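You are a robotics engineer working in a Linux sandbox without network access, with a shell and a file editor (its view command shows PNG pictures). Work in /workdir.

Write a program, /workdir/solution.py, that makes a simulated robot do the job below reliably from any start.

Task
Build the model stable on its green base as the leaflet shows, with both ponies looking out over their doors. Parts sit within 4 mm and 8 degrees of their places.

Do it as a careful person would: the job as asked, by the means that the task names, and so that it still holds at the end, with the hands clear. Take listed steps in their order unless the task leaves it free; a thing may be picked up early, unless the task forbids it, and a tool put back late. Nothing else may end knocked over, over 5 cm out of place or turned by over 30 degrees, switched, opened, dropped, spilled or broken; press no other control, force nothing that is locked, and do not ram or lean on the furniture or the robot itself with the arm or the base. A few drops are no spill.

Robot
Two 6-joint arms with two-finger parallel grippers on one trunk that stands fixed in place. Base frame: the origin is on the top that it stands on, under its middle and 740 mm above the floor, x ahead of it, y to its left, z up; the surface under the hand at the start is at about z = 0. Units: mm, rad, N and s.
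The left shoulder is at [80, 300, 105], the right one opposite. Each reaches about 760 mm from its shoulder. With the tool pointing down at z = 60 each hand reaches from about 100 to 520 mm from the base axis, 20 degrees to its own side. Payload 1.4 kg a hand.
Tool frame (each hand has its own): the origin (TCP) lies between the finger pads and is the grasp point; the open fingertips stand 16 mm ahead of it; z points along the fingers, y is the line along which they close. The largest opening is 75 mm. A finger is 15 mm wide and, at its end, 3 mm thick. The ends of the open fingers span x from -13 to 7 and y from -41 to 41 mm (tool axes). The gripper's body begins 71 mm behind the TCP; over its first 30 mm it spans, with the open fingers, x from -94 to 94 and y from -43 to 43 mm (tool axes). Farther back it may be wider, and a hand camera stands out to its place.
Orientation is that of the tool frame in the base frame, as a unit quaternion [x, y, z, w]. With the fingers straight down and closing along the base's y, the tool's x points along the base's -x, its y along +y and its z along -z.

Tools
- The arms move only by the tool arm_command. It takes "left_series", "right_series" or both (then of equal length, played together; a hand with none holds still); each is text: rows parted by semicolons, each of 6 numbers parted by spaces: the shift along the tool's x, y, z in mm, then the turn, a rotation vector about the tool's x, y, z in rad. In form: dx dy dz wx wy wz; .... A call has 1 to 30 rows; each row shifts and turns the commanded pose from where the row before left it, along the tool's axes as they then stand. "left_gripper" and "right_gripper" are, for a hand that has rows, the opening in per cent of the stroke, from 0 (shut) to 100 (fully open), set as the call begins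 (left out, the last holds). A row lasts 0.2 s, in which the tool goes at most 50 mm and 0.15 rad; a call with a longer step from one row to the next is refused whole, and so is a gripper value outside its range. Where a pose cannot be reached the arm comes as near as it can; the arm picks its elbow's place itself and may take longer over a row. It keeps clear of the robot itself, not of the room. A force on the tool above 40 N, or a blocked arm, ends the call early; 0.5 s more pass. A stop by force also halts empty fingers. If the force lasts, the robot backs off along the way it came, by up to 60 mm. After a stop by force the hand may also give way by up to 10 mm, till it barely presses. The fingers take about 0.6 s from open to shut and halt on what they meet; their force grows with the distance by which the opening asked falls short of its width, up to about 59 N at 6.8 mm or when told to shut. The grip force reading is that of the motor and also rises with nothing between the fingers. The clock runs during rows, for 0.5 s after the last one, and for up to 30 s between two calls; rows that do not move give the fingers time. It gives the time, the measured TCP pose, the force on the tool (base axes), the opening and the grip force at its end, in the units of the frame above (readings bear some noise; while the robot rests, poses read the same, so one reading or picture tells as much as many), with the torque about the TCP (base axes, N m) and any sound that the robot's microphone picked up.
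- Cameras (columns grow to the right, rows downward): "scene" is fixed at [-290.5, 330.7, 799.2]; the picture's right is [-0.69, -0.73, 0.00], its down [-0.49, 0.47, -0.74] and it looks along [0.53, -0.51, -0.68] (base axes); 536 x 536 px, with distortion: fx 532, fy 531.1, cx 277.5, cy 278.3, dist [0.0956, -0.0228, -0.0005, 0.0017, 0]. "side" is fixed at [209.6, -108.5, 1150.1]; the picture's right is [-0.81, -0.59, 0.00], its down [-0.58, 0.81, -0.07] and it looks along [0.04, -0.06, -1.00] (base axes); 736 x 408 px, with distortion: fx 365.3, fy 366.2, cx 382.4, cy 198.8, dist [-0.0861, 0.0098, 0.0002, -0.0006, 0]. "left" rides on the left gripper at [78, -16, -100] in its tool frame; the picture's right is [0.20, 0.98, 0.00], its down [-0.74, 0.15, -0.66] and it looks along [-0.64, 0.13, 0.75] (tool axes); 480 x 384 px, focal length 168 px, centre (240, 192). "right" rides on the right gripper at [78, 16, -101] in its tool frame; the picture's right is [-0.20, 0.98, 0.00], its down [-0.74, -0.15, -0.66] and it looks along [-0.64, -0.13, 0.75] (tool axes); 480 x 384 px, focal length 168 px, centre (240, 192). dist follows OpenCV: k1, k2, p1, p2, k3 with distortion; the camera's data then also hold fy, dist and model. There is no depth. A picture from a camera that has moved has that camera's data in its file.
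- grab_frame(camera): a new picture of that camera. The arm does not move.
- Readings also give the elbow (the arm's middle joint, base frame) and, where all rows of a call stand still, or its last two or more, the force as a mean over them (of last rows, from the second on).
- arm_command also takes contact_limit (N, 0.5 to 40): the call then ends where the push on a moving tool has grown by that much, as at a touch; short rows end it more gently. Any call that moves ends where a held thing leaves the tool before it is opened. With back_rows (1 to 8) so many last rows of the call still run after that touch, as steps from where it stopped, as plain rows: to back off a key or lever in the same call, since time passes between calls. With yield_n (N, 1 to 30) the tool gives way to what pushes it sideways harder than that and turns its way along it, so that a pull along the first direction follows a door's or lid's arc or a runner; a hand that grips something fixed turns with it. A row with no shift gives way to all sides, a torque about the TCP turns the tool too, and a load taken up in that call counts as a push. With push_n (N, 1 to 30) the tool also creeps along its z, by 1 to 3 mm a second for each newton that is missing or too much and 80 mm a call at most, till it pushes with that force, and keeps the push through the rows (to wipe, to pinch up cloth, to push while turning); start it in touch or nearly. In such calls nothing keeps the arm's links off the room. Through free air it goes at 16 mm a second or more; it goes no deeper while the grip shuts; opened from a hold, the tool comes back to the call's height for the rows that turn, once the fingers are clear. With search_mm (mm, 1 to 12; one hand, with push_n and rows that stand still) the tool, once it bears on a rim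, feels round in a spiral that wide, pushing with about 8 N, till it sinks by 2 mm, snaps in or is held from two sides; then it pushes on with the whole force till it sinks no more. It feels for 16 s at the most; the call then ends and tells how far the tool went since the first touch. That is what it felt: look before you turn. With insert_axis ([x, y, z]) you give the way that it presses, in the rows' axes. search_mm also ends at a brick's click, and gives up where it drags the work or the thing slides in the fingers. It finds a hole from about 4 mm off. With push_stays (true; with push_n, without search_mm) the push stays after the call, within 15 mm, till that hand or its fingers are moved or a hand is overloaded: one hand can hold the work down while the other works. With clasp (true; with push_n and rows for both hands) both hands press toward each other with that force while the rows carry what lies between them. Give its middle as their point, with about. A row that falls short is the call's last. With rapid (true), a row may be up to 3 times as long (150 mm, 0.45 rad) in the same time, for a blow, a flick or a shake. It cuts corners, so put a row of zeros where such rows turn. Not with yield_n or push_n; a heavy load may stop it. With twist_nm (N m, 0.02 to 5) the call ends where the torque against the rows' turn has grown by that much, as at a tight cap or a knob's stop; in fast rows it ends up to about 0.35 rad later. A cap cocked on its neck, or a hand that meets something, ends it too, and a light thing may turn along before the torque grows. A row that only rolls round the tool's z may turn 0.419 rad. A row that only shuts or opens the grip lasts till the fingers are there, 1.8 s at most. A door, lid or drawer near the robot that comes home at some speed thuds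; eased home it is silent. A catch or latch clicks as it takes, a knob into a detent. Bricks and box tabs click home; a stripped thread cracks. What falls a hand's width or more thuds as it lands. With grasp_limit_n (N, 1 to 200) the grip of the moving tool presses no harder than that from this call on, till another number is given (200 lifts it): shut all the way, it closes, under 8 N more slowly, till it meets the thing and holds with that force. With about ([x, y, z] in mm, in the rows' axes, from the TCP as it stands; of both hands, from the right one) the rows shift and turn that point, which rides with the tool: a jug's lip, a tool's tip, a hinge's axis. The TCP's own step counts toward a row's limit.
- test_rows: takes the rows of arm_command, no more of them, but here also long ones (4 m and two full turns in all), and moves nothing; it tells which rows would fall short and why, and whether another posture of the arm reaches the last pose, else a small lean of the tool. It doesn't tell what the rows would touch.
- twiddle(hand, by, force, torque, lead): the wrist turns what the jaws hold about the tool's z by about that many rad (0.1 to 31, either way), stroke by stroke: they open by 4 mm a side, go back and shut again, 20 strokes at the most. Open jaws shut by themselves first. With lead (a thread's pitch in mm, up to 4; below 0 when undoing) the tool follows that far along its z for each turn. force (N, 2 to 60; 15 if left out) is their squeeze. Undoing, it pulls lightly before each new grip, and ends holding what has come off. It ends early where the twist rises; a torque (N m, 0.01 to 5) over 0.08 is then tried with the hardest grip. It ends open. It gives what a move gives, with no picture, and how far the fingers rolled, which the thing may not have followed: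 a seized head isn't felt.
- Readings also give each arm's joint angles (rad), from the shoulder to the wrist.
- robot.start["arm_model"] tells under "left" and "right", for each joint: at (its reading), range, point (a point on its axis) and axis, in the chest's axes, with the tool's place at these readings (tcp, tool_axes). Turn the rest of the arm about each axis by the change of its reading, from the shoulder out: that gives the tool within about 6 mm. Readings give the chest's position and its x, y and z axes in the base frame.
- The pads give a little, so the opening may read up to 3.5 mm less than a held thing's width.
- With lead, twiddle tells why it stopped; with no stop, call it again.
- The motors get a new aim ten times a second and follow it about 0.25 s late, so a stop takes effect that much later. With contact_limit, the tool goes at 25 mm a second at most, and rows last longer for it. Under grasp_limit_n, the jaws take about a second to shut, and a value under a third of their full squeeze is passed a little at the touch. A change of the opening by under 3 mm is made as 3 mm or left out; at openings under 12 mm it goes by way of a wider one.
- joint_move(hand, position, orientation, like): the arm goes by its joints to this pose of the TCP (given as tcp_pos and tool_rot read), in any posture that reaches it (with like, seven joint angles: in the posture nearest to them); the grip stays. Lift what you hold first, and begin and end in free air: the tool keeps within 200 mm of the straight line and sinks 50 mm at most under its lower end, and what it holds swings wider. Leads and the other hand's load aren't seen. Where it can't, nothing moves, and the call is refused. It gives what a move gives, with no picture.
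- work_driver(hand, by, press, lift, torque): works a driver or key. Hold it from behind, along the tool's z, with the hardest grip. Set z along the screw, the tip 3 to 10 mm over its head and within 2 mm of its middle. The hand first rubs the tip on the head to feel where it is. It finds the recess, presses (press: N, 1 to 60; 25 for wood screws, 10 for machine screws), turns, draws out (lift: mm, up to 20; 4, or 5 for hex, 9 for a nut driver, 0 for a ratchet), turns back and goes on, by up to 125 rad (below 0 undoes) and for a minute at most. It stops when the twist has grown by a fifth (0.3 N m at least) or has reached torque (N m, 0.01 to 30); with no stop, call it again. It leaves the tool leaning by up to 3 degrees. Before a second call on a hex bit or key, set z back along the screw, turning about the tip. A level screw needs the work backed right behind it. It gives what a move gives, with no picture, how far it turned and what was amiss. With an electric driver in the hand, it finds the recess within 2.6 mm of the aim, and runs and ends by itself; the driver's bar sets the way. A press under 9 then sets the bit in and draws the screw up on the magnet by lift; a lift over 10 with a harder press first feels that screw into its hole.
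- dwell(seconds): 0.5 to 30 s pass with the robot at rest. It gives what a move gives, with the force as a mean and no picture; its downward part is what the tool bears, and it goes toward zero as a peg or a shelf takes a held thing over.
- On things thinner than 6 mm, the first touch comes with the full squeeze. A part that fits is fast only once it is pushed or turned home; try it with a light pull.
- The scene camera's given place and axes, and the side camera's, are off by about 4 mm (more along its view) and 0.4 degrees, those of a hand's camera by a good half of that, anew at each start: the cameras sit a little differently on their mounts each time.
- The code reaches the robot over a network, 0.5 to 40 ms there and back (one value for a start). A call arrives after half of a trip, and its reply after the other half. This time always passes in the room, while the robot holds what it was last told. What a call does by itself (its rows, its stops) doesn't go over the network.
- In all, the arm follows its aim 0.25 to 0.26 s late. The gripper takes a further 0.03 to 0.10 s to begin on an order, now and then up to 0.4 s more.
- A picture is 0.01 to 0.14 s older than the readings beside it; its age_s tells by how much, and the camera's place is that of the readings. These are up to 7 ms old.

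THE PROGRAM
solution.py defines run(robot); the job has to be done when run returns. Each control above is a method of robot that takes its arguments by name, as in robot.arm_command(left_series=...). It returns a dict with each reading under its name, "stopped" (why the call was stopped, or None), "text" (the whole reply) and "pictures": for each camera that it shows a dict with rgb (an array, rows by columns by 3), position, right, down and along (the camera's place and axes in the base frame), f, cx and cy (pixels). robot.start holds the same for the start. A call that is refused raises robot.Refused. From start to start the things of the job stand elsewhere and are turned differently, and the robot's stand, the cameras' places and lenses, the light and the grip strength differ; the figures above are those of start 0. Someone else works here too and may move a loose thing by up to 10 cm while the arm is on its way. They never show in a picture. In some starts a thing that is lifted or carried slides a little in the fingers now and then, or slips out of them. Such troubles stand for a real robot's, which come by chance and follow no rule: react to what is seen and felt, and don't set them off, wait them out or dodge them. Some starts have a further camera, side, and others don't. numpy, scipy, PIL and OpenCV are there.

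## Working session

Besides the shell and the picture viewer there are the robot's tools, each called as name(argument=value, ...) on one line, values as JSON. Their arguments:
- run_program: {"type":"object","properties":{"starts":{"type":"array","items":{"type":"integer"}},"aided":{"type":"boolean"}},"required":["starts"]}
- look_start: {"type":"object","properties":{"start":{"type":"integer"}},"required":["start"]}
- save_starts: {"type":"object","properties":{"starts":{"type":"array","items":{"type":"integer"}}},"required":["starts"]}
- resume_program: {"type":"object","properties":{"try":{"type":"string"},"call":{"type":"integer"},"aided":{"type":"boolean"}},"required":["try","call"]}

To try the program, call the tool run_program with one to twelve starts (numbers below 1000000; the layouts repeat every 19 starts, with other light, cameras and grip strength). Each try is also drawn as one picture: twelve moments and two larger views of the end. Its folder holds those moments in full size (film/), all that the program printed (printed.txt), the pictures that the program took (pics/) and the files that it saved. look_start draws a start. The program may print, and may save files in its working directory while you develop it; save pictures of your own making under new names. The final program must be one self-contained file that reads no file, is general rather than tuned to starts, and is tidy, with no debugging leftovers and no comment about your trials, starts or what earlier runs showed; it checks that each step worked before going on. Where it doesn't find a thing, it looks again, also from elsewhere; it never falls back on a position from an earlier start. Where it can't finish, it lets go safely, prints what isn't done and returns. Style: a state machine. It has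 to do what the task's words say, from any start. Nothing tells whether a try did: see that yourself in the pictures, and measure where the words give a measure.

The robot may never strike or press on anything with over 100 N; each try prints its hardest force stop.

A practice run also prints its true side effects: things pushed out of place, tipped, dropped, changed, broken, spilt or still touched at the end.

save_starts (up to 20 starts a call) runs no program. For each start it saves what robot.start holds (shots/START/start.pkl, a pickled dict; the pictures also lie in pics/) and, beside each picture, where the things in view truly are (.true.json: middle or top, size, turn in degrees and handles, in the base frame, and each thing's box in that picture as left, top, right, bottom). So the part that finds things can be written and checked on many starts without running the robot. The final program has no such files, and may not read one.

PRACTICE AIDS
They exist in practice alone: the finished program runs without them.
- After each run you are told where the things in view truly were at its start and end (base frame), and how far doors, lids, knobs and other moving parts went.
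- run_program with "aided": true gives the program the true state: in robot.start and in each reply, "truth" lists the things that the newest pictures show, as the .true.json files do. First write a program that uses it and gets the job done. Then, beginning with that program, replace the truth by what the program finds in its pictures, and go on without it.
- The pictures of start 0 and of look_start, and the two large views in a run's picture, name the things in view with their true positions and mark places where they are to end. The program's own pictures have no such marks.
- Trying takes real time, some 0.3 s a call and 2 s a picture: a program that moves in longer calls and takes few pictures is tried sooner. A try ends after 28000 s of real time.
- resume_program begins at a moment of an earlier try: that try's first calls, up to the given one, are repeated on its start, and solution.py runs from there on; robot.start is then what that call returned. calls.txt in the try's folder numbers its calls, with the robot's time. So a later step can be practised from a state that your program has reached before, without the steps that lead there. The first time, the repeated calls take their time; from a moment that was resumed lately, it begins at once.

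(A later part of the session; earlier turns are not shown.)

```bash
cd /workdir; cat src/10_math.py src/20_shapes.py
```

```text
"""Builds the model stable as its leaflet shows.

Lengths are in mm and angles in rad. Poses are 4 x 4 matrices, in the robot's base frame unless said otherwise.
"""
import functools
import itertools

import cv2
import numpy as np
from scipy.linalg import expm
from scipy.spatial import ConvexHull
from scipy.spatial.transform import Rotation

DEG = np.pi / 180
UP = np.array([0.0, 0.0, 1.0])
norm = np.linalg.norm


# ---------------------------------------------------------------- poses

def pose(R=np.eye(3), p=(0, 0, 0)):
    T = np.eye(4)
    T[:3, :3], T[:3, 3] = R, p
    return T


def shift(x=0.0, y=0.0, z=0.0):
    return pose(p=(x, y, z))


def rot_x(a):
    c, s = np.cos(a), np.sin(a)
    return np.array([[1, 0, 0, 0], [0, c, -s, 0], [0, s, c, 0], [0, 0, 0, 1]])


def rot_y(a):
    c, s = np.cos(a), np.sin(a)
    return np.array([[c, 0, s, 0], [0, 1, 0, 0], [-s, 0, c, 0], [0, 0, 0, 1]])


def rot_z(a):
    c, s = np.cos(a), np.sin(a)
    return np.array([[c, -s, 0, 0], [s, c, 0, 0], [0, 0, 1, 0], [0, 0, 0, 1]])


def flat(x, y, yaw, z=0.0):
    """An upright pose."""
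    return shift(x, y, z) @ rot_z(yaw)


def twist(d):
    """The pose for a shift d[:3] and a rotation vector d[3:]."""
    return pose(cv2.Rodrigues(np.array(d[3:], float))[0], d[:3])


def untwist(T):
    return np.r_[T[:3, 3], Rotation.from_matrix(T[:3, :3]).as_rotvec()]


def inverse(T):
    return pose(T[:3, :3].T, -T[:3, :3].T @ T[:3, 3])


def apply(T, points):
    return np.asarray(points, float) @ T[:3, :3].T + T[:3, 3]


def about(point, T):
    """The motion T, carried out about a point instead of the origin."""
    return pose(p=point) @ T @ pose(p=-np.asarray(point, float))


def skew(v):
    return np.array([[0, -v[2], v[1]], [v[2], 0, -v[0]], [-v[1], v[0], 0]])


def adjoint(T):
    """Turns a small twist in the frame T into the same motion in the outer frame."""
    A = np.zeros((6, 6))
    A[:3, :3] = A[3:, 3:] = T[:3, :3]
    A[:3, 3:] = skew(T[:3, 3]) @ T[:3, :3]
    return A


def heading(T):
    return np.arctan2(T[1, 0] - T[0, 1], T[0, 0] + T[1, 1])


def lean(T):
    return np.arccos(np.clip(T[2, 2], -1, 1))


def wrap(a):
    return (a + np.pi) % (2 * np.pi) - np.pi


def apart(A, B):
    """The distance and the angle between two poses."""
    cosine = (np.sum(A[:3, :3] * B[:3, :3]) - 1) / 2
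    return norm(A[:3, 3] - B[:3, 3]), np.arccos(np.clip(cosine, -1, 1))


def line(A, B, mm=10.0, rad=0.05):
    """Poses along the straight way from A to B, without A."""
    turn, way = untwist(inverse(A) @ B)[3:], B[:3, 3] - A[:3, 3]
    count = max(1, int(np.ceil(max(norm(way) / mm, norm(turn) / rad))))
    return [pose(p=way * k / count) @ A @ twist(np.r_[0, 0, 0, turn * k / count]) for k in range(1, count + 1)]


# ---------------------------------------------------------------- the arms' kinematics

SIDES = {"left": 1.0, "right": -1.0}
UPPER_ARM, FOREARM, WRIST, TOOL = 264.0, np.array([-60.0, 0.0, 245.0]), 74.0, np.array([44.0, 0.0, 166.3])
JOINT_AXES = (2, 1, 1, 1, 0, 2)
JOINT_LOW = np.array([-2.5, -1.5359, 0.45, -1.5359, -1.5359, -2.0595])
JOINT_HIGH = np.array([2.5, 2.0595, 3.054, 1.5359, 1.5359, 2.0595])
SHOULDERS = {side: np.array([60.0, 300.0 * sign, 105.0]) for side, sign in SIDES.items()}


def links(shoulder, q):
    """The frames of the six joints and that of the tool."""
    steps = (pose(p=shoulder) @ rot_z(q[0]), shift(20) @ rot_y(q[1]), shift(z=UPPER_ARM) @ rot_y(q[2]),
             pose(p=FOREARM) @ rot_y(q[3]), shift(z=WRIST) @ rot_x(q[4]), rot_z(q[5]), pose(p=TOOL))
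    return list(itertools.accumulate(steps, np.matmul))


def forward(shoulder, q):
    return links(shoulder, q)[-1]


def solve(shoulder, T, margin=0.0):
    """The joint angles for a pose of the tool, or None if they are not that far within their limits."""
    wrist = T[:3, 3] - T[:3, :3] @ TOOL - shoulder
    yaw = np.arctan2(wrist[1], wrist[0])
    M = rot_z(-yaw) @ T
    pitch = np.arctan2(M[0, 2], M[2, 2]) % (2 * np.pi)
    r, z = np.hypot(wrist[0], wrist[1]) - 20 - WRIST * np.sin(pitch), wrist[2] - WRIST * np.cos(pitch)
    forearm = np.hypot(FOREARM[0], FOREARM[2])
    cosine = (r * r + z * z - UPPER_ARM ** 2 - forearm ** 2) / (2 * UPPER_ARM * forearm)
    if abs(cosine) > 1:
        return None
    bend = np.arccos(cosine)
    upper = np.arctan2(r, z) - np.arctan2(forearm * np.sin(bend), UPPER_ARM + forearm * cosine)
    elbow = bend + np.arctan2(-FOREARM[0], FOREARM[2])
    q = np.array([yaw, upper, elbow, pitch - upper - elbow, -np.arcsin(np.clip(M[1, 2], -1, 1)),
                  np.arctan2(M[1, 0], M[1, 1])])
    return q if slack(q) >= margin else None


def slack(q):
    """How far the nearest joint is from its limit."""
    return min((q - JOINT_LOW).min(), (JOINT_HIGH - q).min())


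def joint_motions(shoulder, q):
    """The tool's twist in the base frame for a turn of each joint (6 x 6)."""
    frames = np.array(links(shoulder, q)[:6])
    axes = frames[np.arange(6), :3, JOINT_AXES]
    return np.vstack([np.cross(frames[:, :3, 3], axes).T, axes.T])
# ---------------------------------------------------------------- shapes

PAINTS = {
    "table": (202, 163, 112), "rack": (195, 165, 120), "rack side": (150, 118, 76), "hole": (70, 50, 25),
    "grass": (112, 152, 92), "grass side": (62, 80, 46), "socket": (50, 68, 42), "straw": (182, 160, 88),
    "straw side": (105, 88, 35), "white": (170, 168, 164), "white top": (228, 228, 226), "groove": (76, 75, 73),
    "red": (98, 30, 34), "red top": (190, 78, 80), "tan": (120, 94, 58), "tan top": (235, 208, 155),
    "green": (42, 68, 46), "green top": (76, 120, 94), "bars": (55, 50, 48), "slate": (88, 94, 106),
    "water": (105, 165, 220), "zinc": (195, 197, 203), "zinc side": (80, 72, 60), "gold": (150, 110, 25),
    "finger": (56, 56, 57), "paper": (205, 203, 195), "brown coat": (105, 52, 28), "grey coat": (170, 167, 162),
    "unknown": (128, 128, 128),
}
PAINT = {name: index for index, name in enumerate(PAINTS)}
ROUGH = PAINT["brown coat"]  # From this paint on, faces are too inexact to have edges that count.


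class Shape:
    """Painted faces (a corner and two sides, turning left when seen from outside), edges, and boxes that fill it."""

    def __init__(self):
        self.faces, self.three, self.paints, self.edges, self.solids = [], [], [], [], []
        self.corners = self.telling = None

    def face(self, corner, u, v, paint, three=False):
        self.faces.append(np.array([corner, u, v], float))
        self.three.append(three)
        self.paints.append(PAINT[paint])

    def outline(self, points):
        self.edges += [np.array([a, b], float) for a, b in zip(points, np.roll(points, -1, 0))]

    def polygon(self, points, paint):
        points = np.array(points, float)
        for b, c in zip(points[1:], points[2:]):
            self.face(points[0], b - points[0], c - points[0], paint, three=True)
        self.outline(points)

    def patch(self, corner, u, v, paint):
        self.face(corner, u, v, paint)
        self.outline(np.array(corner) + np.array([np.zeros(3), u, np.add(u, v), v]))

    def box(self, low, high, paint, top=None, holes=(), solid=True):
        """A box; each hole in its top is (x, y, length, width, depth, the walls' paint, the floor's)."""
        low, size = np.array(low, float), np.subtract(high, low)
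        sides = np.diag(size)
        for k in range(3):
            u, v = sides[(k + 1) % 3], sides[(k + 2) % 3]
            self.patch(low, v, u, paint)
            if k < 2:
                self.patch(low + sides[k], u, v, paint)
        self.pierced_top(low, high, top or paint, holes)
        if solid:
            self.solid(low, high)
        return self

    def pierced_top(self, low, high, paint, holes):
        spans = [(x - dx / 2, x + dx / 2, y - dy / 2, y + dy / 2) for x, y, dx, dy, *_ in holes]
        for y0, y1 in itertools.pairwise(sorted({low[1], high[1], *(y for span in spans for y in span[2:])})):
            cuts = sorted(x for span in spans if span[2] < (y0 + y1) / 2 < span[3] for x in span[:2])
            for x0, x1 in np.reshape([low[0], *cuts, high[0]], (-1, 2)):
                self.face((x0, y0, high[2]), (x1 - x0, 0, 0), (0, y1 - y0, 0), paint)
        for (x0, x1, y0, y1), (*_, depth, wall, floor) in zip(spans, holes):
            rim = np.array([(x0, y0, high[2]), (x1, y0, high[2]), (x1, y1, high[2]), (x0, y1, high[2])])
            for a, b in zip(rim, np.roll(rim, -1, 0)):
                self.patch(a, b - a, -depth * UP, wall)
            self.face(rim[0] - depth * UP, rim[1] - rim[0], rim[3] - rim[0], floor)

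    def hull(self, points, paint):
        """The convex hull of some points."""
        points = np.array(points, float)
        hull = ConvexHull(points)
        for corners, plane in zip(points[hull.simplices], hull.equations):
            outward = np.cross(corners[1] - corners[0], corners[2] - corners[0]) @ plane[:3] > 0
            self.polygon(corners if outward else corners[::-1], paint)
        return self

    def solid(self, low, high, T=np.eye(4)):
        self.solids.append((T @ pose(p=np.add(low, high) / 2), np.subtract(high, low) / 2))
        return self

    def dots(self, count, random):
        """Random points of its telling paints: places, normals as long as the area that each stands for, paints."""
        normals = np.cross(self.faces[:, 1], self.faces[:, 2]) * (1 - self.three[:, None] / 2)
        areas = norm(normals, axis=1)
        areas *= (normals[:, 2] > -0.9 * areas) & np.isin(self.paints, self.telling)
        face = random.choice(len(areas), count, p=areas / areas.sum())
        parts = random.random((count, 2))
        parts = np.where((self.three[face] * parts.sum(1) > 1)[:, None], 1 - parts, parts)
        places = self.faces[face, 0] + np.einsum("nk,nkj->nj", parts, self.faces[face, 1:])
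        return places, normals[face] / areas[face, None] * areas.sum() / count, self.paints[face]

    def done(self, *telling):
        """Ends the description; the telling paints are those by which the shape is sought."""
        self.telling = [PAINT[paint] for paint in telling]
        self.faces, self.paints = np.array(self.faces), np.array(self.paints)
        self.three = np.array(self.three, np.float32)
        unique = {tuple(sorted(map(tuple, np.round(edge, 4)))): edge for edge in self.edges}
        self.edges = np.array(list(unique.values()))
        self.corners = np.array(list(itertools.product(*zip(self.edges.min((0, 1)), self.edges.max((0, 1))))))
        return self


# The kit. Each part's origin is the middle of its underside; the stable's front is the base's -y.
BASE_TOP, SOCKET_DEPTH, RECESS_DEPTH, RACK_TOP, RACK_FLOOR = 16.0, 11.0, 4.3, 19.5, 5.0
POST_HEIGHT, PANEL_HALF, WALL_HEIGHT, DOOR_HEIGHT = 117.0, 50.5, 100.0, 56.0
SOCKETS = [(x, y) for y in (80, -30) for x in (-110, 0, 110)]
STALLS, TROUGH_PLACE = [(-55, 25), (55, 25)], (55, -72)
POST_HOLES, VANE_HOLE = [48.0 * (k - 2.5) for k in range(6)], 163.2
PANEL_SLOTS = [39.0 * (3 - k) for k in range(7)]
CUPOLA_HALF, CUPOLA_TOP = 13.0, 72.0


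def base_shape():
    holes = [(x, y, 18.8, 18.8, SOCKET_DEPTH, "socket", "socket") for x, y in SOCKETS]
    holes += [(x, y, 29.4, 59.4, RECESS_DEPTH, "socket", "grass") for x, y in STALLS]
    holes += [(*TROUGH_PLACE, 51.4, 23.4, RECESS_DEPTH, "socket", "grass")]
    return Shape().box((-130, -97, 0), (130, 97, BASE_TOP), "grass side", "grass", holes).done("grass")


def post_rack_shape():
    depth = RACK_TOP - RACK_FLOOR
    holes = [(x, 0, 20.4, 20.4, depth, "hole", "hole") for x in POST_HOLES]
    return Shape().box((-139, -24, 0), (177, 24, RACK_TOP), "rack side", "rack", holes).done("rack", "rack side")


def panel_rack_shape():
    holes = [(0, y, 104.5, 7.2, RACK_TOP - RACK_FLOOR, "hole", "hole") for y in PANEL_SLOTS]
    return Shape().box((-58.1, -135.4, 0), (58.1, 135.4, RACK_TOP), "rack side", "rack", holes).done()


def post_shape():
    shape = Shape().box((-9, -9, 0), (9, 9, SOCKET_DEPTH), "white", solid=False)
    shape.box((-4.1, -4.1, SOCKET_DEPTH), (4.1, 4.1, POST_HEIGHT), "groove", "white top", solid=False)
    for x, y in itertools.product((-9, 2.85), repeat=2):
        shape.box((x, y, SOCKET_DEPTH), (x + 6.15, y + 6.15, POST_HEIGHT), "white", "white top", solid=False)
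    return shape.solid((-9, -9, 0), (9, 9, POST_HEIGHT)).done("white")


def panel_shape(paint, height, prints, *telling):
    """A panel with prints (half width, bottom, top, paint) on both faces, each over the one before."""
    shape = Shape().box((-PANEL_HALF, -2.5, 0), (PANEL_HALF, 2.5, height), paint, paint + " top")
    for layer, (half, bottom, top, colour) in enumerate(prints, 1):
        for sign in (1, -1):
            shape.patch((-half * sign, -(2.5 + 0.01 * layer) * sign, bottom), (2 * half * sign, 0, 0),
                        (top - bottom) * UP, colour)
    return shape.done(*telling)


def roof_shape():
    shape, half, wide, eave, ridge, slab = Shape(), 130.0, 78.0, 10.5, 47.0, 2.6
    for sign in (1, -1):
        slope, along = np.array([0, -wide * sign, eave - ridge]), (2 * half * sign, 0, 0)
        shape.patch((-half * sign, 0, ridge), slope, along, "slate")
        shape.patch((-half * sign, -wide * sign, eave), -slab * UP, along, "slate")
        shape.patch((half * sign, 0, ridge), slope, -slab * UP, "slate")
        shape.patch((half * sign, 0, ridge), -slab * UP, slope * [1, -1, 1], "slate")
        shape.polygon([(126.7 * sign, -76 * sign, 8), (126.7 * sign, 76 * sign, 8), (126.7 * sign, 0, 44)], "red")
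        shape.solid((-half, -86, -10), (half, 0, 0),
                    rot_z(np.pi * (sign < 0)) @ shift(z=ridge) @ rot_x(np.arctan2(ridge - eave, wide)))
    shape.box((-127, -72, 0), (127, 72, 8), "white")
    return shape.box((-CUPOLA_HALF, -CUPOLA_HALF, 38), (CUPOLA_HALF, CUPOLA_HALF, CUPOLA_TOP), "white", "white top",
                     [(0, 0, 7, 7, 14, "groove", "groove")]).done("slate")


def trough_shape():
    shape = Shape().box((-25, -11, 0), (25, 11, 16), "zinc side", "zinc")
    shape.patch((-22.8, -8.8, 16.01), (45.6, 0, 0), (0, 17.6, 0), "water")
    return shape.done("water")


def wall_shape():
    return panel_shape("red", WALL_HEIGHT, [(50.4, 95.2, 99.9, "white"), (17.2, 53, 82.5, "white"),
                                            (14.5, 55.5, 80, "unknown")], "red", "red top")


def divider_shape():
    return panel_shape("tan", WALL_HEIGHT, [(42.5, 59.2, 92.5, "bars")])


def door_shape():
    return panel_shape("green", DOOR_HEIGHT, [(44, 0, 55, "white"), (38, 5, 50, "unknown")], "green top")


def leaflet_shape():
    """A card that leans back on its stand; its origin is the middle of its lower edge."""
    shape, slope = Shape(), np.array([151.0, 0, 262.0])
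    shape.patch((0, 212.4, 0), (0, -424.8, 0), 0.4 * slope, "paper")
    shape.patch((0, 212.4, 0) + 0.4 * slope, (0, -424.8, 0), 0.6 * slope, "unknown")
    return shape.solid((0, -213, 0), (90, 213, 303), rot_y(np.arctan2(slope[0], slope[2]))).done("paper")


def pony_shape(coat):
    shape = Shape().box((-29, -14, 0), (29, 14, 4), "straw side", "straw")
    for points in ([(-25, 6, 38), (-25, 6, 53), (-16, 9, 37), (-16, 9, 55), (22, 7, 37), (22, 7, 54)],
                   [(10, 4, 52), (24, 4, 45), (25, 2, 76), (33, 3, 66)], [(29, 3, 77), (31, 3, 65), (47, 2, 62)]):
        shape.hull(points + [(x, -y, z) for x, y, z in points], coat)
    shape.box((-36, -1.5, 24), (-25, 1.5, 55), "unknown").solid((-24, -9, 4), (23, 9, 56))
    return shape.solid((12, -4, 56), (47, 4, 79)).done(coat, "straw")


def vane_shape():
    shape = Shape().box((-2.5, -2.5, 0), (2.5, 2.5, 44), "gold").box((-22, -1.5, 44), (22, 1.5, 47), "gold")
    return shape.box((-15, -2, 49), (15, 2, 72), "gold").done("gold")


# Cuts through a finger: z, x of the camera's side, x of the back, y of the inner face and of the outer.
FINGER = np.array([(16, 4.8, -4.3, 0, 3), (3, 5.4, -17.5, 0, 5), (-11.5, 5.4, -29.5, 0.7, 7.5),
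                   (-44.8, 5.7, -60.4, 2.9, 21.3), (-52.3, 5.7, -74, 2.9, 24.3)])


def finger_shape(sign):
    cuts = [np.array([(front, inner, z), (front, outer, z), (back, min(outer, 8), z), (back, inner, z)])[::sign]
            * (1, sign, 1) for z, front, back, inner, outer in FINGER]
    shape = Shape()
    shape.polygon(cuts[0], "finger")
    for a, b in itertools.pairwise(cuts):
        for k in range(4):
            shape.polygon([a[k - 1], b[k - 1], b[k]], "finger")
            shape.polygon([a[k - 1], b[k], a[k]], "finger")
    return shape.box((-90, min(0, 27 * sign), -70), (8, max(0, 27 * sign), -52.3), "unknown").done()
```

```bash
cd /workdir; cat src/30_vision.py src/35_finding.py
```

```text
# ---------------------------------------------------------------- pictures

class View:
    """One picture with its lens."""

    def __init__(self, picture):
        self.rgb = picture["rgb"].astype(np.float32)
        self.focal = picture["f"]
        self.centre = np.array([picture["cx"], picture["cy"]]) - 0.5
        self.size = np.array(self.rgb.shape[1::-1])

    def project(self, points):
        return points[..., :2] / points[..., 2:] * self.focal + self.centre

    def rays(self, pixels):
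        return np.concatenate([(pixels - self.centre) / self.focal, np.ones(pixels.shape[:-1] + (1,))], -1)

    def inside(self, pixels, border=3):
        return np.all((pixels > border) & (pixels < self.size - 1 - border), -1)

    def colours(self, pixels):
        grid = pixels.reshape(len(pixels), -1, 2).astype(np.float32)
        found = cv2.remap(self.rgb, grid, None, cv2.INTER_LINEAR, borderMode=cv2.BORDER_REPLICATE)
        return found.reshape(pixels.shape[:-1] + (3,))


def tone(rgb):
    """A colour as two chroma values and a log brightness, so that shade and exposure matter little."""
    red, green, blue = np.moveaxis(rgb + 8, -1, 0)
    total = red + green + blue
    return np.stack([4 * (red - blue) / total, 4 * (2 * green - red - blue) / total, 0.8 * np.log(total)], -1)


TONES = tone(np.array(list(PAINTS.values()), float))


class Render:
    """What a view would show of some shapes, each given with its pose in the camera's frame."""
    NEAR = 20.0

    def __init__(self, view, items):
        self.view, self.items, self.parts = view, items, []
        for index, (shape, T) in enumerate(items):
            faces = shape.faces @ T[:3, :3].T
            faces[:, 0] += T[:3, 3]
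            corners = apply(T, shape.corners)
            front = np.linalg.det(faces) < -1e-3
            if corners[:, 2].max() < self.NEAR or not front.any():
                continue
            outline = view.project(corners) if corners[:, 2].min() > 1 else np.array([[-1e9, -1e9], [1e9, 1e9]])
            planes = np.linalg.inv(faces[front].transpose(0, 2, 1)).astype(np.float32)
            self.parts.append((index, outline.min(0), outline.max(0), planes, shape.three[front], shape.paints[front]))

    def cast(self, pixels):
        """The item, paint and plane (as n with n . p = 1) that is seen at each pixel; item -1 is none."""
        rays = self.view.rays(pixels).astype(np.float32)
        nearness, planes = np.zeros(len(rays)), np.zeros((len(rays), 3))
        items, paints = np.full(len(rays), -1), np.full(len(rays), PAINT["unknown"])
        for index, low, high, faces, three, paint in self.parts:
            chosen = np.nonzero(np.all((pixels >= low) & (pixels <= high), 1))[0]
            w, a, b = (rays[chosen] @ faces[:, k].T for k in range(3))
            w[(a < 0) | (b < 0) | (a + b * three > w) | (b > w)] = 0
            face, w = w.argmax(1), w.max(1)
            nearer = w > nearness[chosen]
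            chosen, face = chosen[nearer], face[nearer]
            nearness[chosen], planes[chosen] = w[nearer], faces[face, 0]
            items[chosen], paints[chosen] = index, paint[face]
        return items, paints, planes

    def edge_points(self, wanted, spacing):
        """Evenly spaced points on the edges of these items: place, picture normal, item, edge, part of the edge."""
        ends = np.concatenate([apply(self.items[k][1], self.items[k][0].edges) for k in wanted])
        counts = [len(self.items[k][0].edges) for k in wanted]
        item, number = np.repeat(wanted, counts), np.concatenate([np.arange(count) for count in counts])
        keep = ends[:, :, 2].max(1) > self.NEAR + 1
        ends, item, number = ends[keep], item[keep], number[keep]
        way = ends[:, 1] - ends[:, 0]
        cut = np.maximum(self.NEAR - ends[:, :, 2], 0) / np.maximum(abs(way[:, 2:]), 1e-9)
        a, b = ends[:, 0] + cut[:, :1] * way, ends[:, 1] - cut[:, 1:] * way
        along = self.view.project(b) - self.view.project(a)
        length = norm(along, axis=1)
        count = np.where(length > 2.5, np.clip((length - 2) // spacing, 1, 300), 0).astype(int)
        edge = np.repeat(np.arange(len(a)), count)
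        rank = np.arange(len(edge)) - np.repeat(np.cumsum(count) - count, count)
        a, b, length = a[edge], b[edge], length[edge]
        part = (1 + (length - 2) * (rank + 0.5) / count[edge]) / length
        part = part * a[:, 2] / (part * a[:, 2] + (1 - part) * b[:, 2])
        normals = along[edge][:, ::-1] * [-1, 1] / length[:, None]
        return a + part[:, None] * (b - a), normals, item[edge], number[edge], part

    def edges(self, wanted, spacing=3.0):
        """The points of these items' edges at which two different paints are seen to meet."""
        found = self.edge_points(wanted, spacing)
        keep = self.view.inside(self.view.project(found[0]))
        points, normals, item, number, part = (values[keep] for values in found)
        pixels = self.view.project(points)
        sides = [self.cast(pixels + step * normals) for step in (-0.3, 0.3)]
        depth = np.array([np.sum(planes * points, 1) - 1 for _, _, planes in sides])
        own = np.array([items == item for items, _, _ in sides])
        paints = np.array([paint for _, paint, _ in sides])
        contrast = TONES[paints[1]] - TONES[paints[0]]
        keep = (own & (abs(depth) < 2e-4)).any(0) & (depth < 1e-3).all(0) & (norm(contrast, axis=1) > 0.3)
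        keep &= (paints < ROUGH).all(0)
        for step in (-2.5, 2.5):
            keep[keep] = self.cast(pixels[keep] + step * normals[keep])[1] < ROUGH
        return Edges(self.view, *(values[keep] for values in (points, normals, contrast, item, number, part)))


class Edges:
    """Points at which a picture should show an edge, and the search for these edges."""
    STEP = 0.5

    def __init__(self, view, points, normals, contrast, item, number, part):
        self.view, self.points, self.normals, self.contrast = view, points, normals, contrast
        self.item, self.number, self.part = item, number, part
        self.offsets = self.profiles = self.strength = None

    def slopes(self):
        """How far each point moves along its normal in the picture for a twist in the camera's frame."""
        depth = self.points[:, 2:]
        inward = -np.sum(self.normals * self.points[:, :2], 1, keepdims=True) / depth
        gradient = np.hstack([self.normals, inward]) * self.view.focal / depth
        return np.hstack([gradient, np.cross(self.points, gradient)])

    def scan(self, reach):
        """Reads the picture across each edge; strength is 1 where the colour changes as much as expected."""
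        steps = np.arange(-reach - 2.5, reach + 2.6, self.STEP)
        across = self.view.project(self.points)[:, None] + steps[:, None] * self.normals[:, None]
        sideways = (self.normals[:, ::-1] * [1, -1])[:, None]
        self.profiles = sum(self.view.colours(across + k * sideways) for k in (-1, 0, 1)) / 3
        tones = tone(self.profiles)
        expected = self.contrast / np.sum(self.contrast ** 2, 1, keepdims=True)
        self.strength = np.einsum("nsk,nk->ns", tones[:, 7:-3] - tones[:, 3:-7], expected)
        self.offsets = steps[5:-5]

    def locate(self, expected, reach):
        """The offset and strength of the best edge near each expected offset."""
        away = (self.offsets - expected[:, None]) / reach
        best = (np.minimum(self.strength, 1) + 0.1 * self.strength - 0.3 * away ** 2 - 9 * (abs(away) > 1)).argmax(1)
        rows, middle, around = np.arange(len(best))[:, None], best[:, None] + 5, np.arange(-4, 5)
        light = (self.profiles[rows, middle + np.arange(-5, 6)] / 255) ** 2.2
        rise = np.einsum("nsk,nk->ns", light[:, 2:] - light[:, :-2], light[:, 8] - light[:, 2])
        rise = np.maximum(rise - 0.5 * rise[:, 2:-2].max(1, keepdims=True), 0) + 1e-9
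        return self.offsets[best] + self.STEP * (rise @ around) / rise.sum(1), self.strength[rows[:, 0], best]


# ---------------------------------------------------------------- what is known of the room

class Frame:
    """A frame whose pose in its parent's is estimated, with a shape if it is a thing."""
    size = 6

    def __init__(self, name, parent, local, shape=None):
        self.name, self.parent, self.local, self.shape = name, parent, local, shape
        self.slot = None

    @property
    def world(self):
        return self.local if self.parent is None else self.parent.world @ self.local

    def chain(self):
        return [self] + ([] if self.parent is None else self.parent.chain())

    def motions(self):
        """Its twist in the base frame for each of its errors, which are twists in its parent's frame."""
        return np.eye(6) if self.parent is None else adjoint(self.parent.world)

    def root(self, spread):
        """The errors that go with standard deviations along its own axes."""
        return adjoint(self.local) * spread

    def correct(self, change):
        self.local = expm(np.block([[skew(change[3:]), change[:3, None]], [np.zeros(4)]])) @ self.local


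class Tool(Frame):
    """A hand's true frame. Its joints read wrong by a constant, a sag and some play, and its shoulder is a little off."""
    size = 21
    PLAY = np.array([2.5, 2.0, 2.5, 2.5, 5.0, 3.0]) * 1e-3
    SPREAD = np.r_[3, 3, 3, 0.008, 0.008, 0.008, 0.045, 0.02, 0.045, np.full(6, 0.005), PLAY]
    # The constant errors turn a hand that points down in mid-reach, but hardly shift its fingertips.
    SHIFTS = np.hstack([np.eye(3), -joint_motions((-338, 0, -20), (0, 0.44, 1.29, 1.42, 0, 0))[:3], np.zeros((3, 12))])

    def __init__(self, side):
        super().__init__(side + " hand", None, np.eye(4))
        self.side, self.errors, self.angles = side, np.zeros(self.size), np.zeros(6)

    @property
    def shoulder(self):
        return SHOULDERS[self.side] + self.SHIFTS @ self.errors

    def gains(self, angles):
        """How the errors add to the joint angles in this posture."""
        motions = joint_motions(self.shoulder, angles)
        weight = apply(forward(self.shoulder, angles), (-40, 0, -110))
        levers = -(motions[2] + motions[3] * weight[1] - motions[4] * weight[0]) / [1, 300, 300, 150, 150, 150]
        return np.hstack([np.zeros((6, 3)), np.eye(6), np.diag(levers), np.eye(6)])

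    def true_angles(self, angles):
        return angles + self.gains(angles) @ self.errors

    def read_angles(self, true):
        return true - self.gains(true) @ self.errors

    def set_angles(self, angles):
        self.angles = angles
        self.local = forward(self.shoulder, self.true_angles(angles))

    def motions(self):
        motions = joint_motions(self.shoulder, self.true_angles(self.angles)) @ self.gains(self.angles)
        motions[:3] += self.SHIFTS
        return motions

    def root(self, spread):
        return np.diag(spread)

    def correct(self, change):
        self.errors = self.errors + change
        self.set_angles(self.angles)


class Estimate:
    """A Kalman filter over all frames, fed with the edges that pictures show."""
    PIXEL_NOISE = 0.8

    def __init__(self):
        self.frames, self.covariance = [], np.zeros((0, 0))
        self.random = np.random.default_rng(0)

    def add(self, frame, spread):
        start = len(self.covariance)
        frame.slot = slice(start, start + frame.size)
        self.frames.append(frame)
        self.covariance = np.pad(self.covariance, (0, frame.size))
        self.loosen(frame, spread)
        return frame

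    def loosen(self, frame, spread):
        root = frame.root(spread)
        self.covariance[frame.slot, frame.slot] += root @ root.T

    def put(self, frame, parent, local, spread):
        """Forgets what was known of a frame and gives it a new parent and pose."""
        frame.parent, frame.local = parent, local
        self.covariance[frame.slot], self.covariance[:, frame.slot] = 0, 0
        self.loosen(frame, spread)

    def remember(self):
        return self.covariance.copy(), [{**vars(frame)} for frame in self.frames]

    def recall(self, memory):
        self.covariance = memory[0].copy()
        for frame, state in zip(self.frames, memory[1]):
            vars(frame).update(state)

    def joints_read(self, tool, angles):
        """The play of a joint is drawn anew as far as the arm has moved."""
        moved = abs(angles - tool.angles)
        kept = np.where(moved > 5e-4, 0.8, 0.98) * np.exp(-norm(moved) / 0.3)
        play = slice(tool.slot.stop - 6, tool.slot.stop)
        self.covariance[play] *= kept[:, None]
        self.covariance[:, play] *= kept
        self.covariance[play, play] += np.diag(tool.PLAY ** 2 * (1 - kept ** 2))
        tool.errors = tool.errors * np.r_[np.ones(tool.size - 6), kept]
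        tool.set_angles(angles)

    def motions(self, frame, seen_from):
        """The twist of a frame in the frame seen_from, for each of the filter's states."""
        result = np.zeros((6, len(self.covariance)))
        for sign, chain in ((1, frame.chain()), (-1, seen_from.chain())):
            for link in chain:
                result[:, link.slot] += sign * link.motions()
        return adjoint(inverse(seen_from.world)) @ result

    def spread(self, frame, seen_from):
        """The standard deviations of a frame's pose against another, along its own axes."""
        motions = self.motions(seen_from, frame)
        return np.sqrt(np.maximum(np.diag(motions @ self.covariance @ motions.T), 0))

    def correct(self, change):
        for frame in self.frames:
            if change[frame.slot].any():
                frame.correct(change[frame.slot])

    def observe(self, view, camera, things, others):
        """Fits the things to a picture; others only hide them. Tells how much of each thing's outline was found."""
        values, vectors = np.linalg.eigh(self.covariance)
        root = vectors[:, values > 1e-12] * np.sqrt(values[values > 1e-12])
        state, information = np.zeros(root.shape[1]), np.eye(root.shape[1])
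        for turn in range(3):
            edges = self.expected_edges(view, camera, things, others)
            if len(edges.item) < 5:
                break
            effect = self.effect(edges, camera, things) @ root
            reach = np.clip(np.ceil(3 * np.percentile(norm(effect, axis=1), 80)), 3, 24) if turn == 0 else 5 - turn
            edges.scan(reach + 2)
            step = self.search(edges, effect) if turn == 0 else np.zeros(len(state))
            step, information = self.refine(edges, effect, state, step, (4.0, 2.5, 2.0)[turn])
            self.correct(root @ step)
            state += step
        self.covariance = root @ np.linalg.solve(information, root.T)
        return self.support(view, camera, things, others)

    @staticmethod
    def expected_edges(view, camera, things, others):
        back = inverse(camera.world)
        render = Render(view, [(thing.shape, back @ thing.world) for thing in things + others])
        return render.edges(list(range(len(things))))

    def effect(self, edges, camera, things):
        """How far each edge point moves in the picture for each of the filter's states."""
        slopes, effect = edges.slopes(), np.zeros((len(edges.item), len(self.covariance)))
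        for k in np.unique(edges.item):
            effect[edges.item == k] = slopes[edges.item == k] @ self.motions(things[k], camera)
        return effect

    def search(self, edges, effect):
        """Tries many likely states at once and narrows in on the one that meets the most edges."""
        values, vectors = np.linalg.eigh(effect.T @ effect)
        vectors = vectors[:, values > 100][:, -14:]
        shifts = (effect @ vectors / edges.STEP).astype(np.float32)
        gain = np.clip(edges.strength, 0, 0.8).astype(np.float32)
        rows, middle = np.arange(len(gain)) * gain.shape[1], gain.shape[1] // 2
        best = np.zeros((1, vectors.shape[1]))
        for width in (1.2, 0.6, 0.4, 0.25, 0.15, 0.1, 0.05):
            moved = self.random.normal(size=(400, best.shape[1])) * (self.random.random((400, best.shape[1])) < 0.6)
            tries = np.vstack([best, best[self.random.integers(len(best), size=400)] + width * moved])
            blur = 0.5 + 0.3 * width * np.median(norm(shifts, axis=1))
            smooth = cv2.GaussianBlur(gain, (2 * int(2 * blur) + 1, 1), blur).ravel()
            where = np.clip(tries.astype(np.float32) @ shifts.T + (middle + 0.5), 0, 2 * middle).astype(np.int32)
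            score = 0.5 * smooth[rows + where].sum(1) - 0.5 * np.sum(tries ** 2, 1)
            best = tries[np.argsort(-score)[:8]]
        return vectors @ best[0]

    def refine(self, edges, effect, state, step, reach):
        """Robust least squares on the edges' offsets."""
        for width in (reach / 2, reach / 4, 0.45):
            offsets, strength = edges.locate(effect @ step, reach)
            for _ in range(2):
                miss = (offsets - effect @ step) / width
                weights = np.clip(4 * strength - 0.6, 0, 1) / (1 + miss ** 2) ** 1.5 / self.PIXEL_NOISE ** 2
                information = effect.T @ (weights[:, None] * effect) + np.eye(len(state))
                step = np.linalg.solve(information, effect.T @ (weights * offsets) - state)
        return step, information

    def support(self, view, camera, things, others):
        """For each thing, how many edge points should show and how many of them do."""
        edges = self.expected_edges(view, camera, things, others)
        found = np.zeros(len(edges.item), bool)
        if len(found):
            edges.scan(2)
            offsets, strength = edges.locate(np.zeros(len(found)), 1.5)
            found = (abs(offsets) < 1.0) & (strength > 0.25)
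        return {thing: (np.sum(edges.item == k), np.sum(found[edges.item == k])) for k, thing in enumerate(things)}
# ---------------------------------------------------------------- finding things by their colours

# Colours that tell things apart: chroma, brightness, the spread of that brightness, and the paints that show them.
COLOURS = (((0.72, 0.12), 4.8, 0.40, ("table", "rack", "rack side")),
           ((0.22, 0.93), 4.6, 0.40, ("grass", "green top")),
           ((1.45, -1.2), 4.3, 0.45, ("red", "red top")),
           ((-0.1, 0.00), 4.4, 0.28, ("slate",)),
           ((0.08, 0.02), 5.1, 0.28, ("white", "grey coat")),
           ((-0.85, 0.05), 5.0, 0.30, ("water",)),
           ((0.90, 0.45), 4.9, 0.25, ("straw",)),
           ((1.55, 0.25), 4.6, 0.35, ("gold",)),
           ((1.35, -0.45), 4.2, 0.35, ("brown coat",)))
COLOUR = {PAINT[paint]: index for index, colour in enumerate(COLOURS) for paint in colour[3]}
COLOUR[PAINT["paper"]] = len(COLOURS)  # White with a print of any colour.


def colour_evidence(view):
    """For each colour and pixel, from 1 if it shows that colour to -1 if it shows another."""
    rgb = cv2.GaussianBlur(view.rgb, (3, 3), 0.7)
    wood = np.all(abs(tone(rgb) - TONES[PAINT["table"]]) < (0.35, 0.15, 0.7), -1)
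    _, patches = cv2.connectedComponents(cv2.erode(wood.astype(np.uint8), np.ones((7, 7))))
    wood = (patches > 0) & (np.bincount(patches.ravel())[patches] > 1500)
    if wood.any():
        rgb *= np.array(PAINTS["table"]) / np.median(rgb[wood], 0)
    tones, likeness = tone(rgb), []
    for chroma, brightness, spread, _ in COLOURS:
        vivid, angle = norm(chroma), np.arctan2(chroma[1], chroma[0])
        miss = (tones - (*chroma, brightness)) @ rot_z(angle)[:3, :3] / (0.13 + 0.14 * vivid, 0.08 + 0.05 * vivid, spread)
        likeness.append((1 + np.sum(miss ** 2, -1) / 8) ** -5.5)
    likeness = np.array(likeness, np.float32)
    likeness[0] *= 2
    shares = likeness / (likeness.sum(0) + 0.001)
    wood, white = shares[COLOUR[PAINT["table"]]], shares[COLOUR[PAINT["white"]]]
    evidence = [-white, *(2 * shares[1:] - 1), white - wood]  # Wood is everywhere, so it speaks for nothing.
    return np.array([0.5 * (plane + cv2.dilate(plane, np.ones((3, 3)))) for plane in evidence])


def over_table(view, camera):
    """The pixels that look at the table."""
    rays = view.rays(np.dstack(np.meshgrid(*map(np.arange, view.size)))) @ camera[:3, :3].T
    ahead = camera[0, 3] - camera[2, 3] * rays[..., 0] / np.minimum(rays[..., 2], -1e-6)
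    return (rays[..., 2] < 0) & (ahead > 0) & (ahead < 720)


def covered(view, items):
    """The pixels at which these shapes would show, with a margin."""
    rows, columns = np.mgrid[1:view.size[1]:3, 1:view.size[0]:3]
    seen = Render(view, items).cast(np.column_stack([columns.ravel(), rows.ravel()]))[0] >= 0
    return cv2.dilate(cv2.resize(seen.reshape(rows.shape).astype(np.uint8), tuple(view.size)), np.ones((5, 5))) > 0


class Looks:
    """Points of the telling colours on some shapes, and from which sides each of them is seen."""
    BEARINGS, HEIGHTS = 16, 4

    def __init__(self, items, view, random):
        telling = [(shape, T) for shape, T in items if shape.telling]
        dots = []
        for shape, T in telling:
            places, normals, paints = shape.dots(max(200 // len(telling), 70), random)
            dots.append((apply(T, places), normals @ T[:3, :3].T, paints))
        self.places, self.normals, paints = (np.concatenate(values) for values in zip(*dots))
        self.colours = np.array([COLOUR[paint] for paint in paints])
        areas = np.bincount(self.colours, norm(self.normals, axis=1))
        self.paints = set(paints)
        self.weights = np.sqrt(areas.max() / np.maximum(areas, 1))  # A small patch of another colour tells much.
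        self.normals *= self.weights[self.colours, None]
        self.radius = norm(self.places[:, :2], axis=1).mean()
        self.seen = np.zeros((self.HEIGHTS, self.BEARINGS, len(paints)), bool)
        for height, bearing in np.ndindex(self.seen.shape[:2]):
            back = inverse(rot_z(2 * np.pi * bearing / self.BEARINGS) @ rot_y(0.35 * (height + 0.5))
                           @ shift(z=600) @ rot_x(np.pi))
            points = apply(back, self.places)
            _, found, planes = Render(view, [(shape, back @ T) for shape, T in items]).cast(view.project(points))
            self.seen[height, bearing] = (found == paints) & (np.sum(planes * points, 1) < 1.01)

    def seen_from(self, ways, yaws):
        """Which points are seen from these directions, when the shapes are turned by these angles."""
        bearings = np.rint((np.arctan2(ways[:, 1], ways[:, 0]) - yaws) * self.BEARINGS / (2 * np.pi)).astype(int)
        heights = (np.arctan2(norm(ways[:, :2], axis=1), ways[:, 2]) / 0.35).astype(int)
        return self.seen[np.minimum(heights, self.HEIGHTS - 1), bearings % self.BEARINGS]


class Search:
    """Seeks a thing that rests on the table in one picture."""
    NEAREST, FARTHEST = 60.0, 700.0

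    def __init__(self, view, camera, evidence, looks, random):
        self.view, self.camera, self.evidence, self.looks, self.random = view, camera, evidence, looks, random

    def guesses(self, count):
        """Random places (x, y, yaw) that put a point of the thing onto a pixel of its colour."""
        guesses, camera, looks = [np.zeros((0, 3))], self.camera, self.looks
        for colour in np.unique(looks.colours):
            rows, columns = np.nonzero(cv2.blur(self.evidence[colour], (3, 3)) > 0.3)
            if len(rows) > 8:
                share = min(int(count * np.mean(looks.colours == colour)), 20 * len(rows))
                chosen, yaw = self.random.integers(len(rows), size=share), self.random.uniform(-np.pi, np.pi, share)
                dot = self.random.choice(looks.places[looks.colours == colour], share)
                rays = self.view.rays(np.column_stack([columns[chosen], rows[chosen]])) @ camera[:3, :3].T
                way = rays * (dot[:, 2:] - camera[2, 3]) / np.minimum(rays[:, 2:], -1e-6)
                middle = (way + camera[:3, 3]) @ (1, 1j, 0) - np.exp(1j * yaw) * (dot @ (1, 1j, 0))
                guesses.append(np.column_stack([middle.real, middle.imag, yaw])[norm(way, axis=1) < self.FARTHEST])
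        guesses = np.vstack(guesses)
        return guesses[guesses[:, 0] > 0]

    def scores(self, guesses):
        """For each guess, about how many pixels the thing would explain, less those that speak against it."""
        view, looks, back = self.view, self.looks, inverse(self.camera)
        turns = back[:3, :3] @ Rotation.from_rotvec(guesses[:, 2:] * UP).as_matrix()
        points = turns @ looks.places.T + apply(back, guesses * (1, 1, 0))[:, :, None]
        depth = np.maximum(points[:, 2], self.NEAREST)
        areas = np.maximum(-np.sum(turns @ looks.normals.T * points, 1), 0) * view.focal ** 2 / norm(points, axis=1) ** 3
        areas *= looks.seen_from(self.camera[:3, 3] - guesses * (1, 1, 0), guesses[:, 2])
        u, v = (np.rint(points[:, k] / depth * view.focal + view.centre[k]).astype(int) for k in (0, 1))
        inside = (depth > self.NEAREST) & (u >= 0) & (u < view.size[0]) & (v >= 0) & (v < view.size[1])
        return np.sum(areas * inside * (self.evidence[looks.colours, v * inside, u * inside] - 0.02), 1)

    def score(self, things, camera):
        """The same, pixel by pixel, for things as they are now thought to stand."""
        step = 1 + int(self.looks.radius / 35)
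        rows, columns = np.mgrid[:self.view.size[1]:step, :self.view.size[0]:step].reshape(2, -1)
        render = Render(self.view, [(thing.shape, inverse(camera) @ thing.world) for thing in things])
        paints = render.cast(np.column_stack([columns, rows]))[1]
        return step ** 2 * sum(self.looks.weights[COLOUR[paint]] * np.sum(
            self.evidence[COLOUR[paint], rows[paints == paint], columns[paints == paint]]) for paint in self.looks.paints)


def best_places(searches, guesses, count):
    """The few best places (score, x, y, yaw) near these guesses, judged by all searches together."""
    def judge(places):
        return sum(search.scores(places) for search in searches)

    def differ(places, other):
        return (norm(places[:, :2] - other[:2], axis=1) > 0.3 * radius) | (abs(wrap(places[:, 2] - other[2])) > 0.5)

    radius, random = searches[0].looks.radius, searches[0].random
    scores, results = judge(guesses) if len(guesses) else [], np.zeros((0, 4))
    for _ in range(count):
        if len(guesses):
            first = best = guesses[scores.argmax()]
            for width in (0.5, 0.5, 0.4, 0.4, 0.3, 0.2, 0.1):
                steps = random.normal(size=(50, 3)) * width * (radius, radius, 0.6) * 0.05 ** random.random((50, 3))
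                tries = np.vstack([best, best + apply(rot_z(best[2]), steps)])
                values = judge(tries)
                best = tries[values.argmax()]
            if values.max() > 10 and differ(results[:, 1:], best).all():
                results = np.vstack([results, np.r_[values.max(), best]])
            other = differ(guesses, first) & differ(guesses, best)
            guesses, scores = guesses[other], scores[other]
    return results[np.argsort(-results[:, 0])]
```

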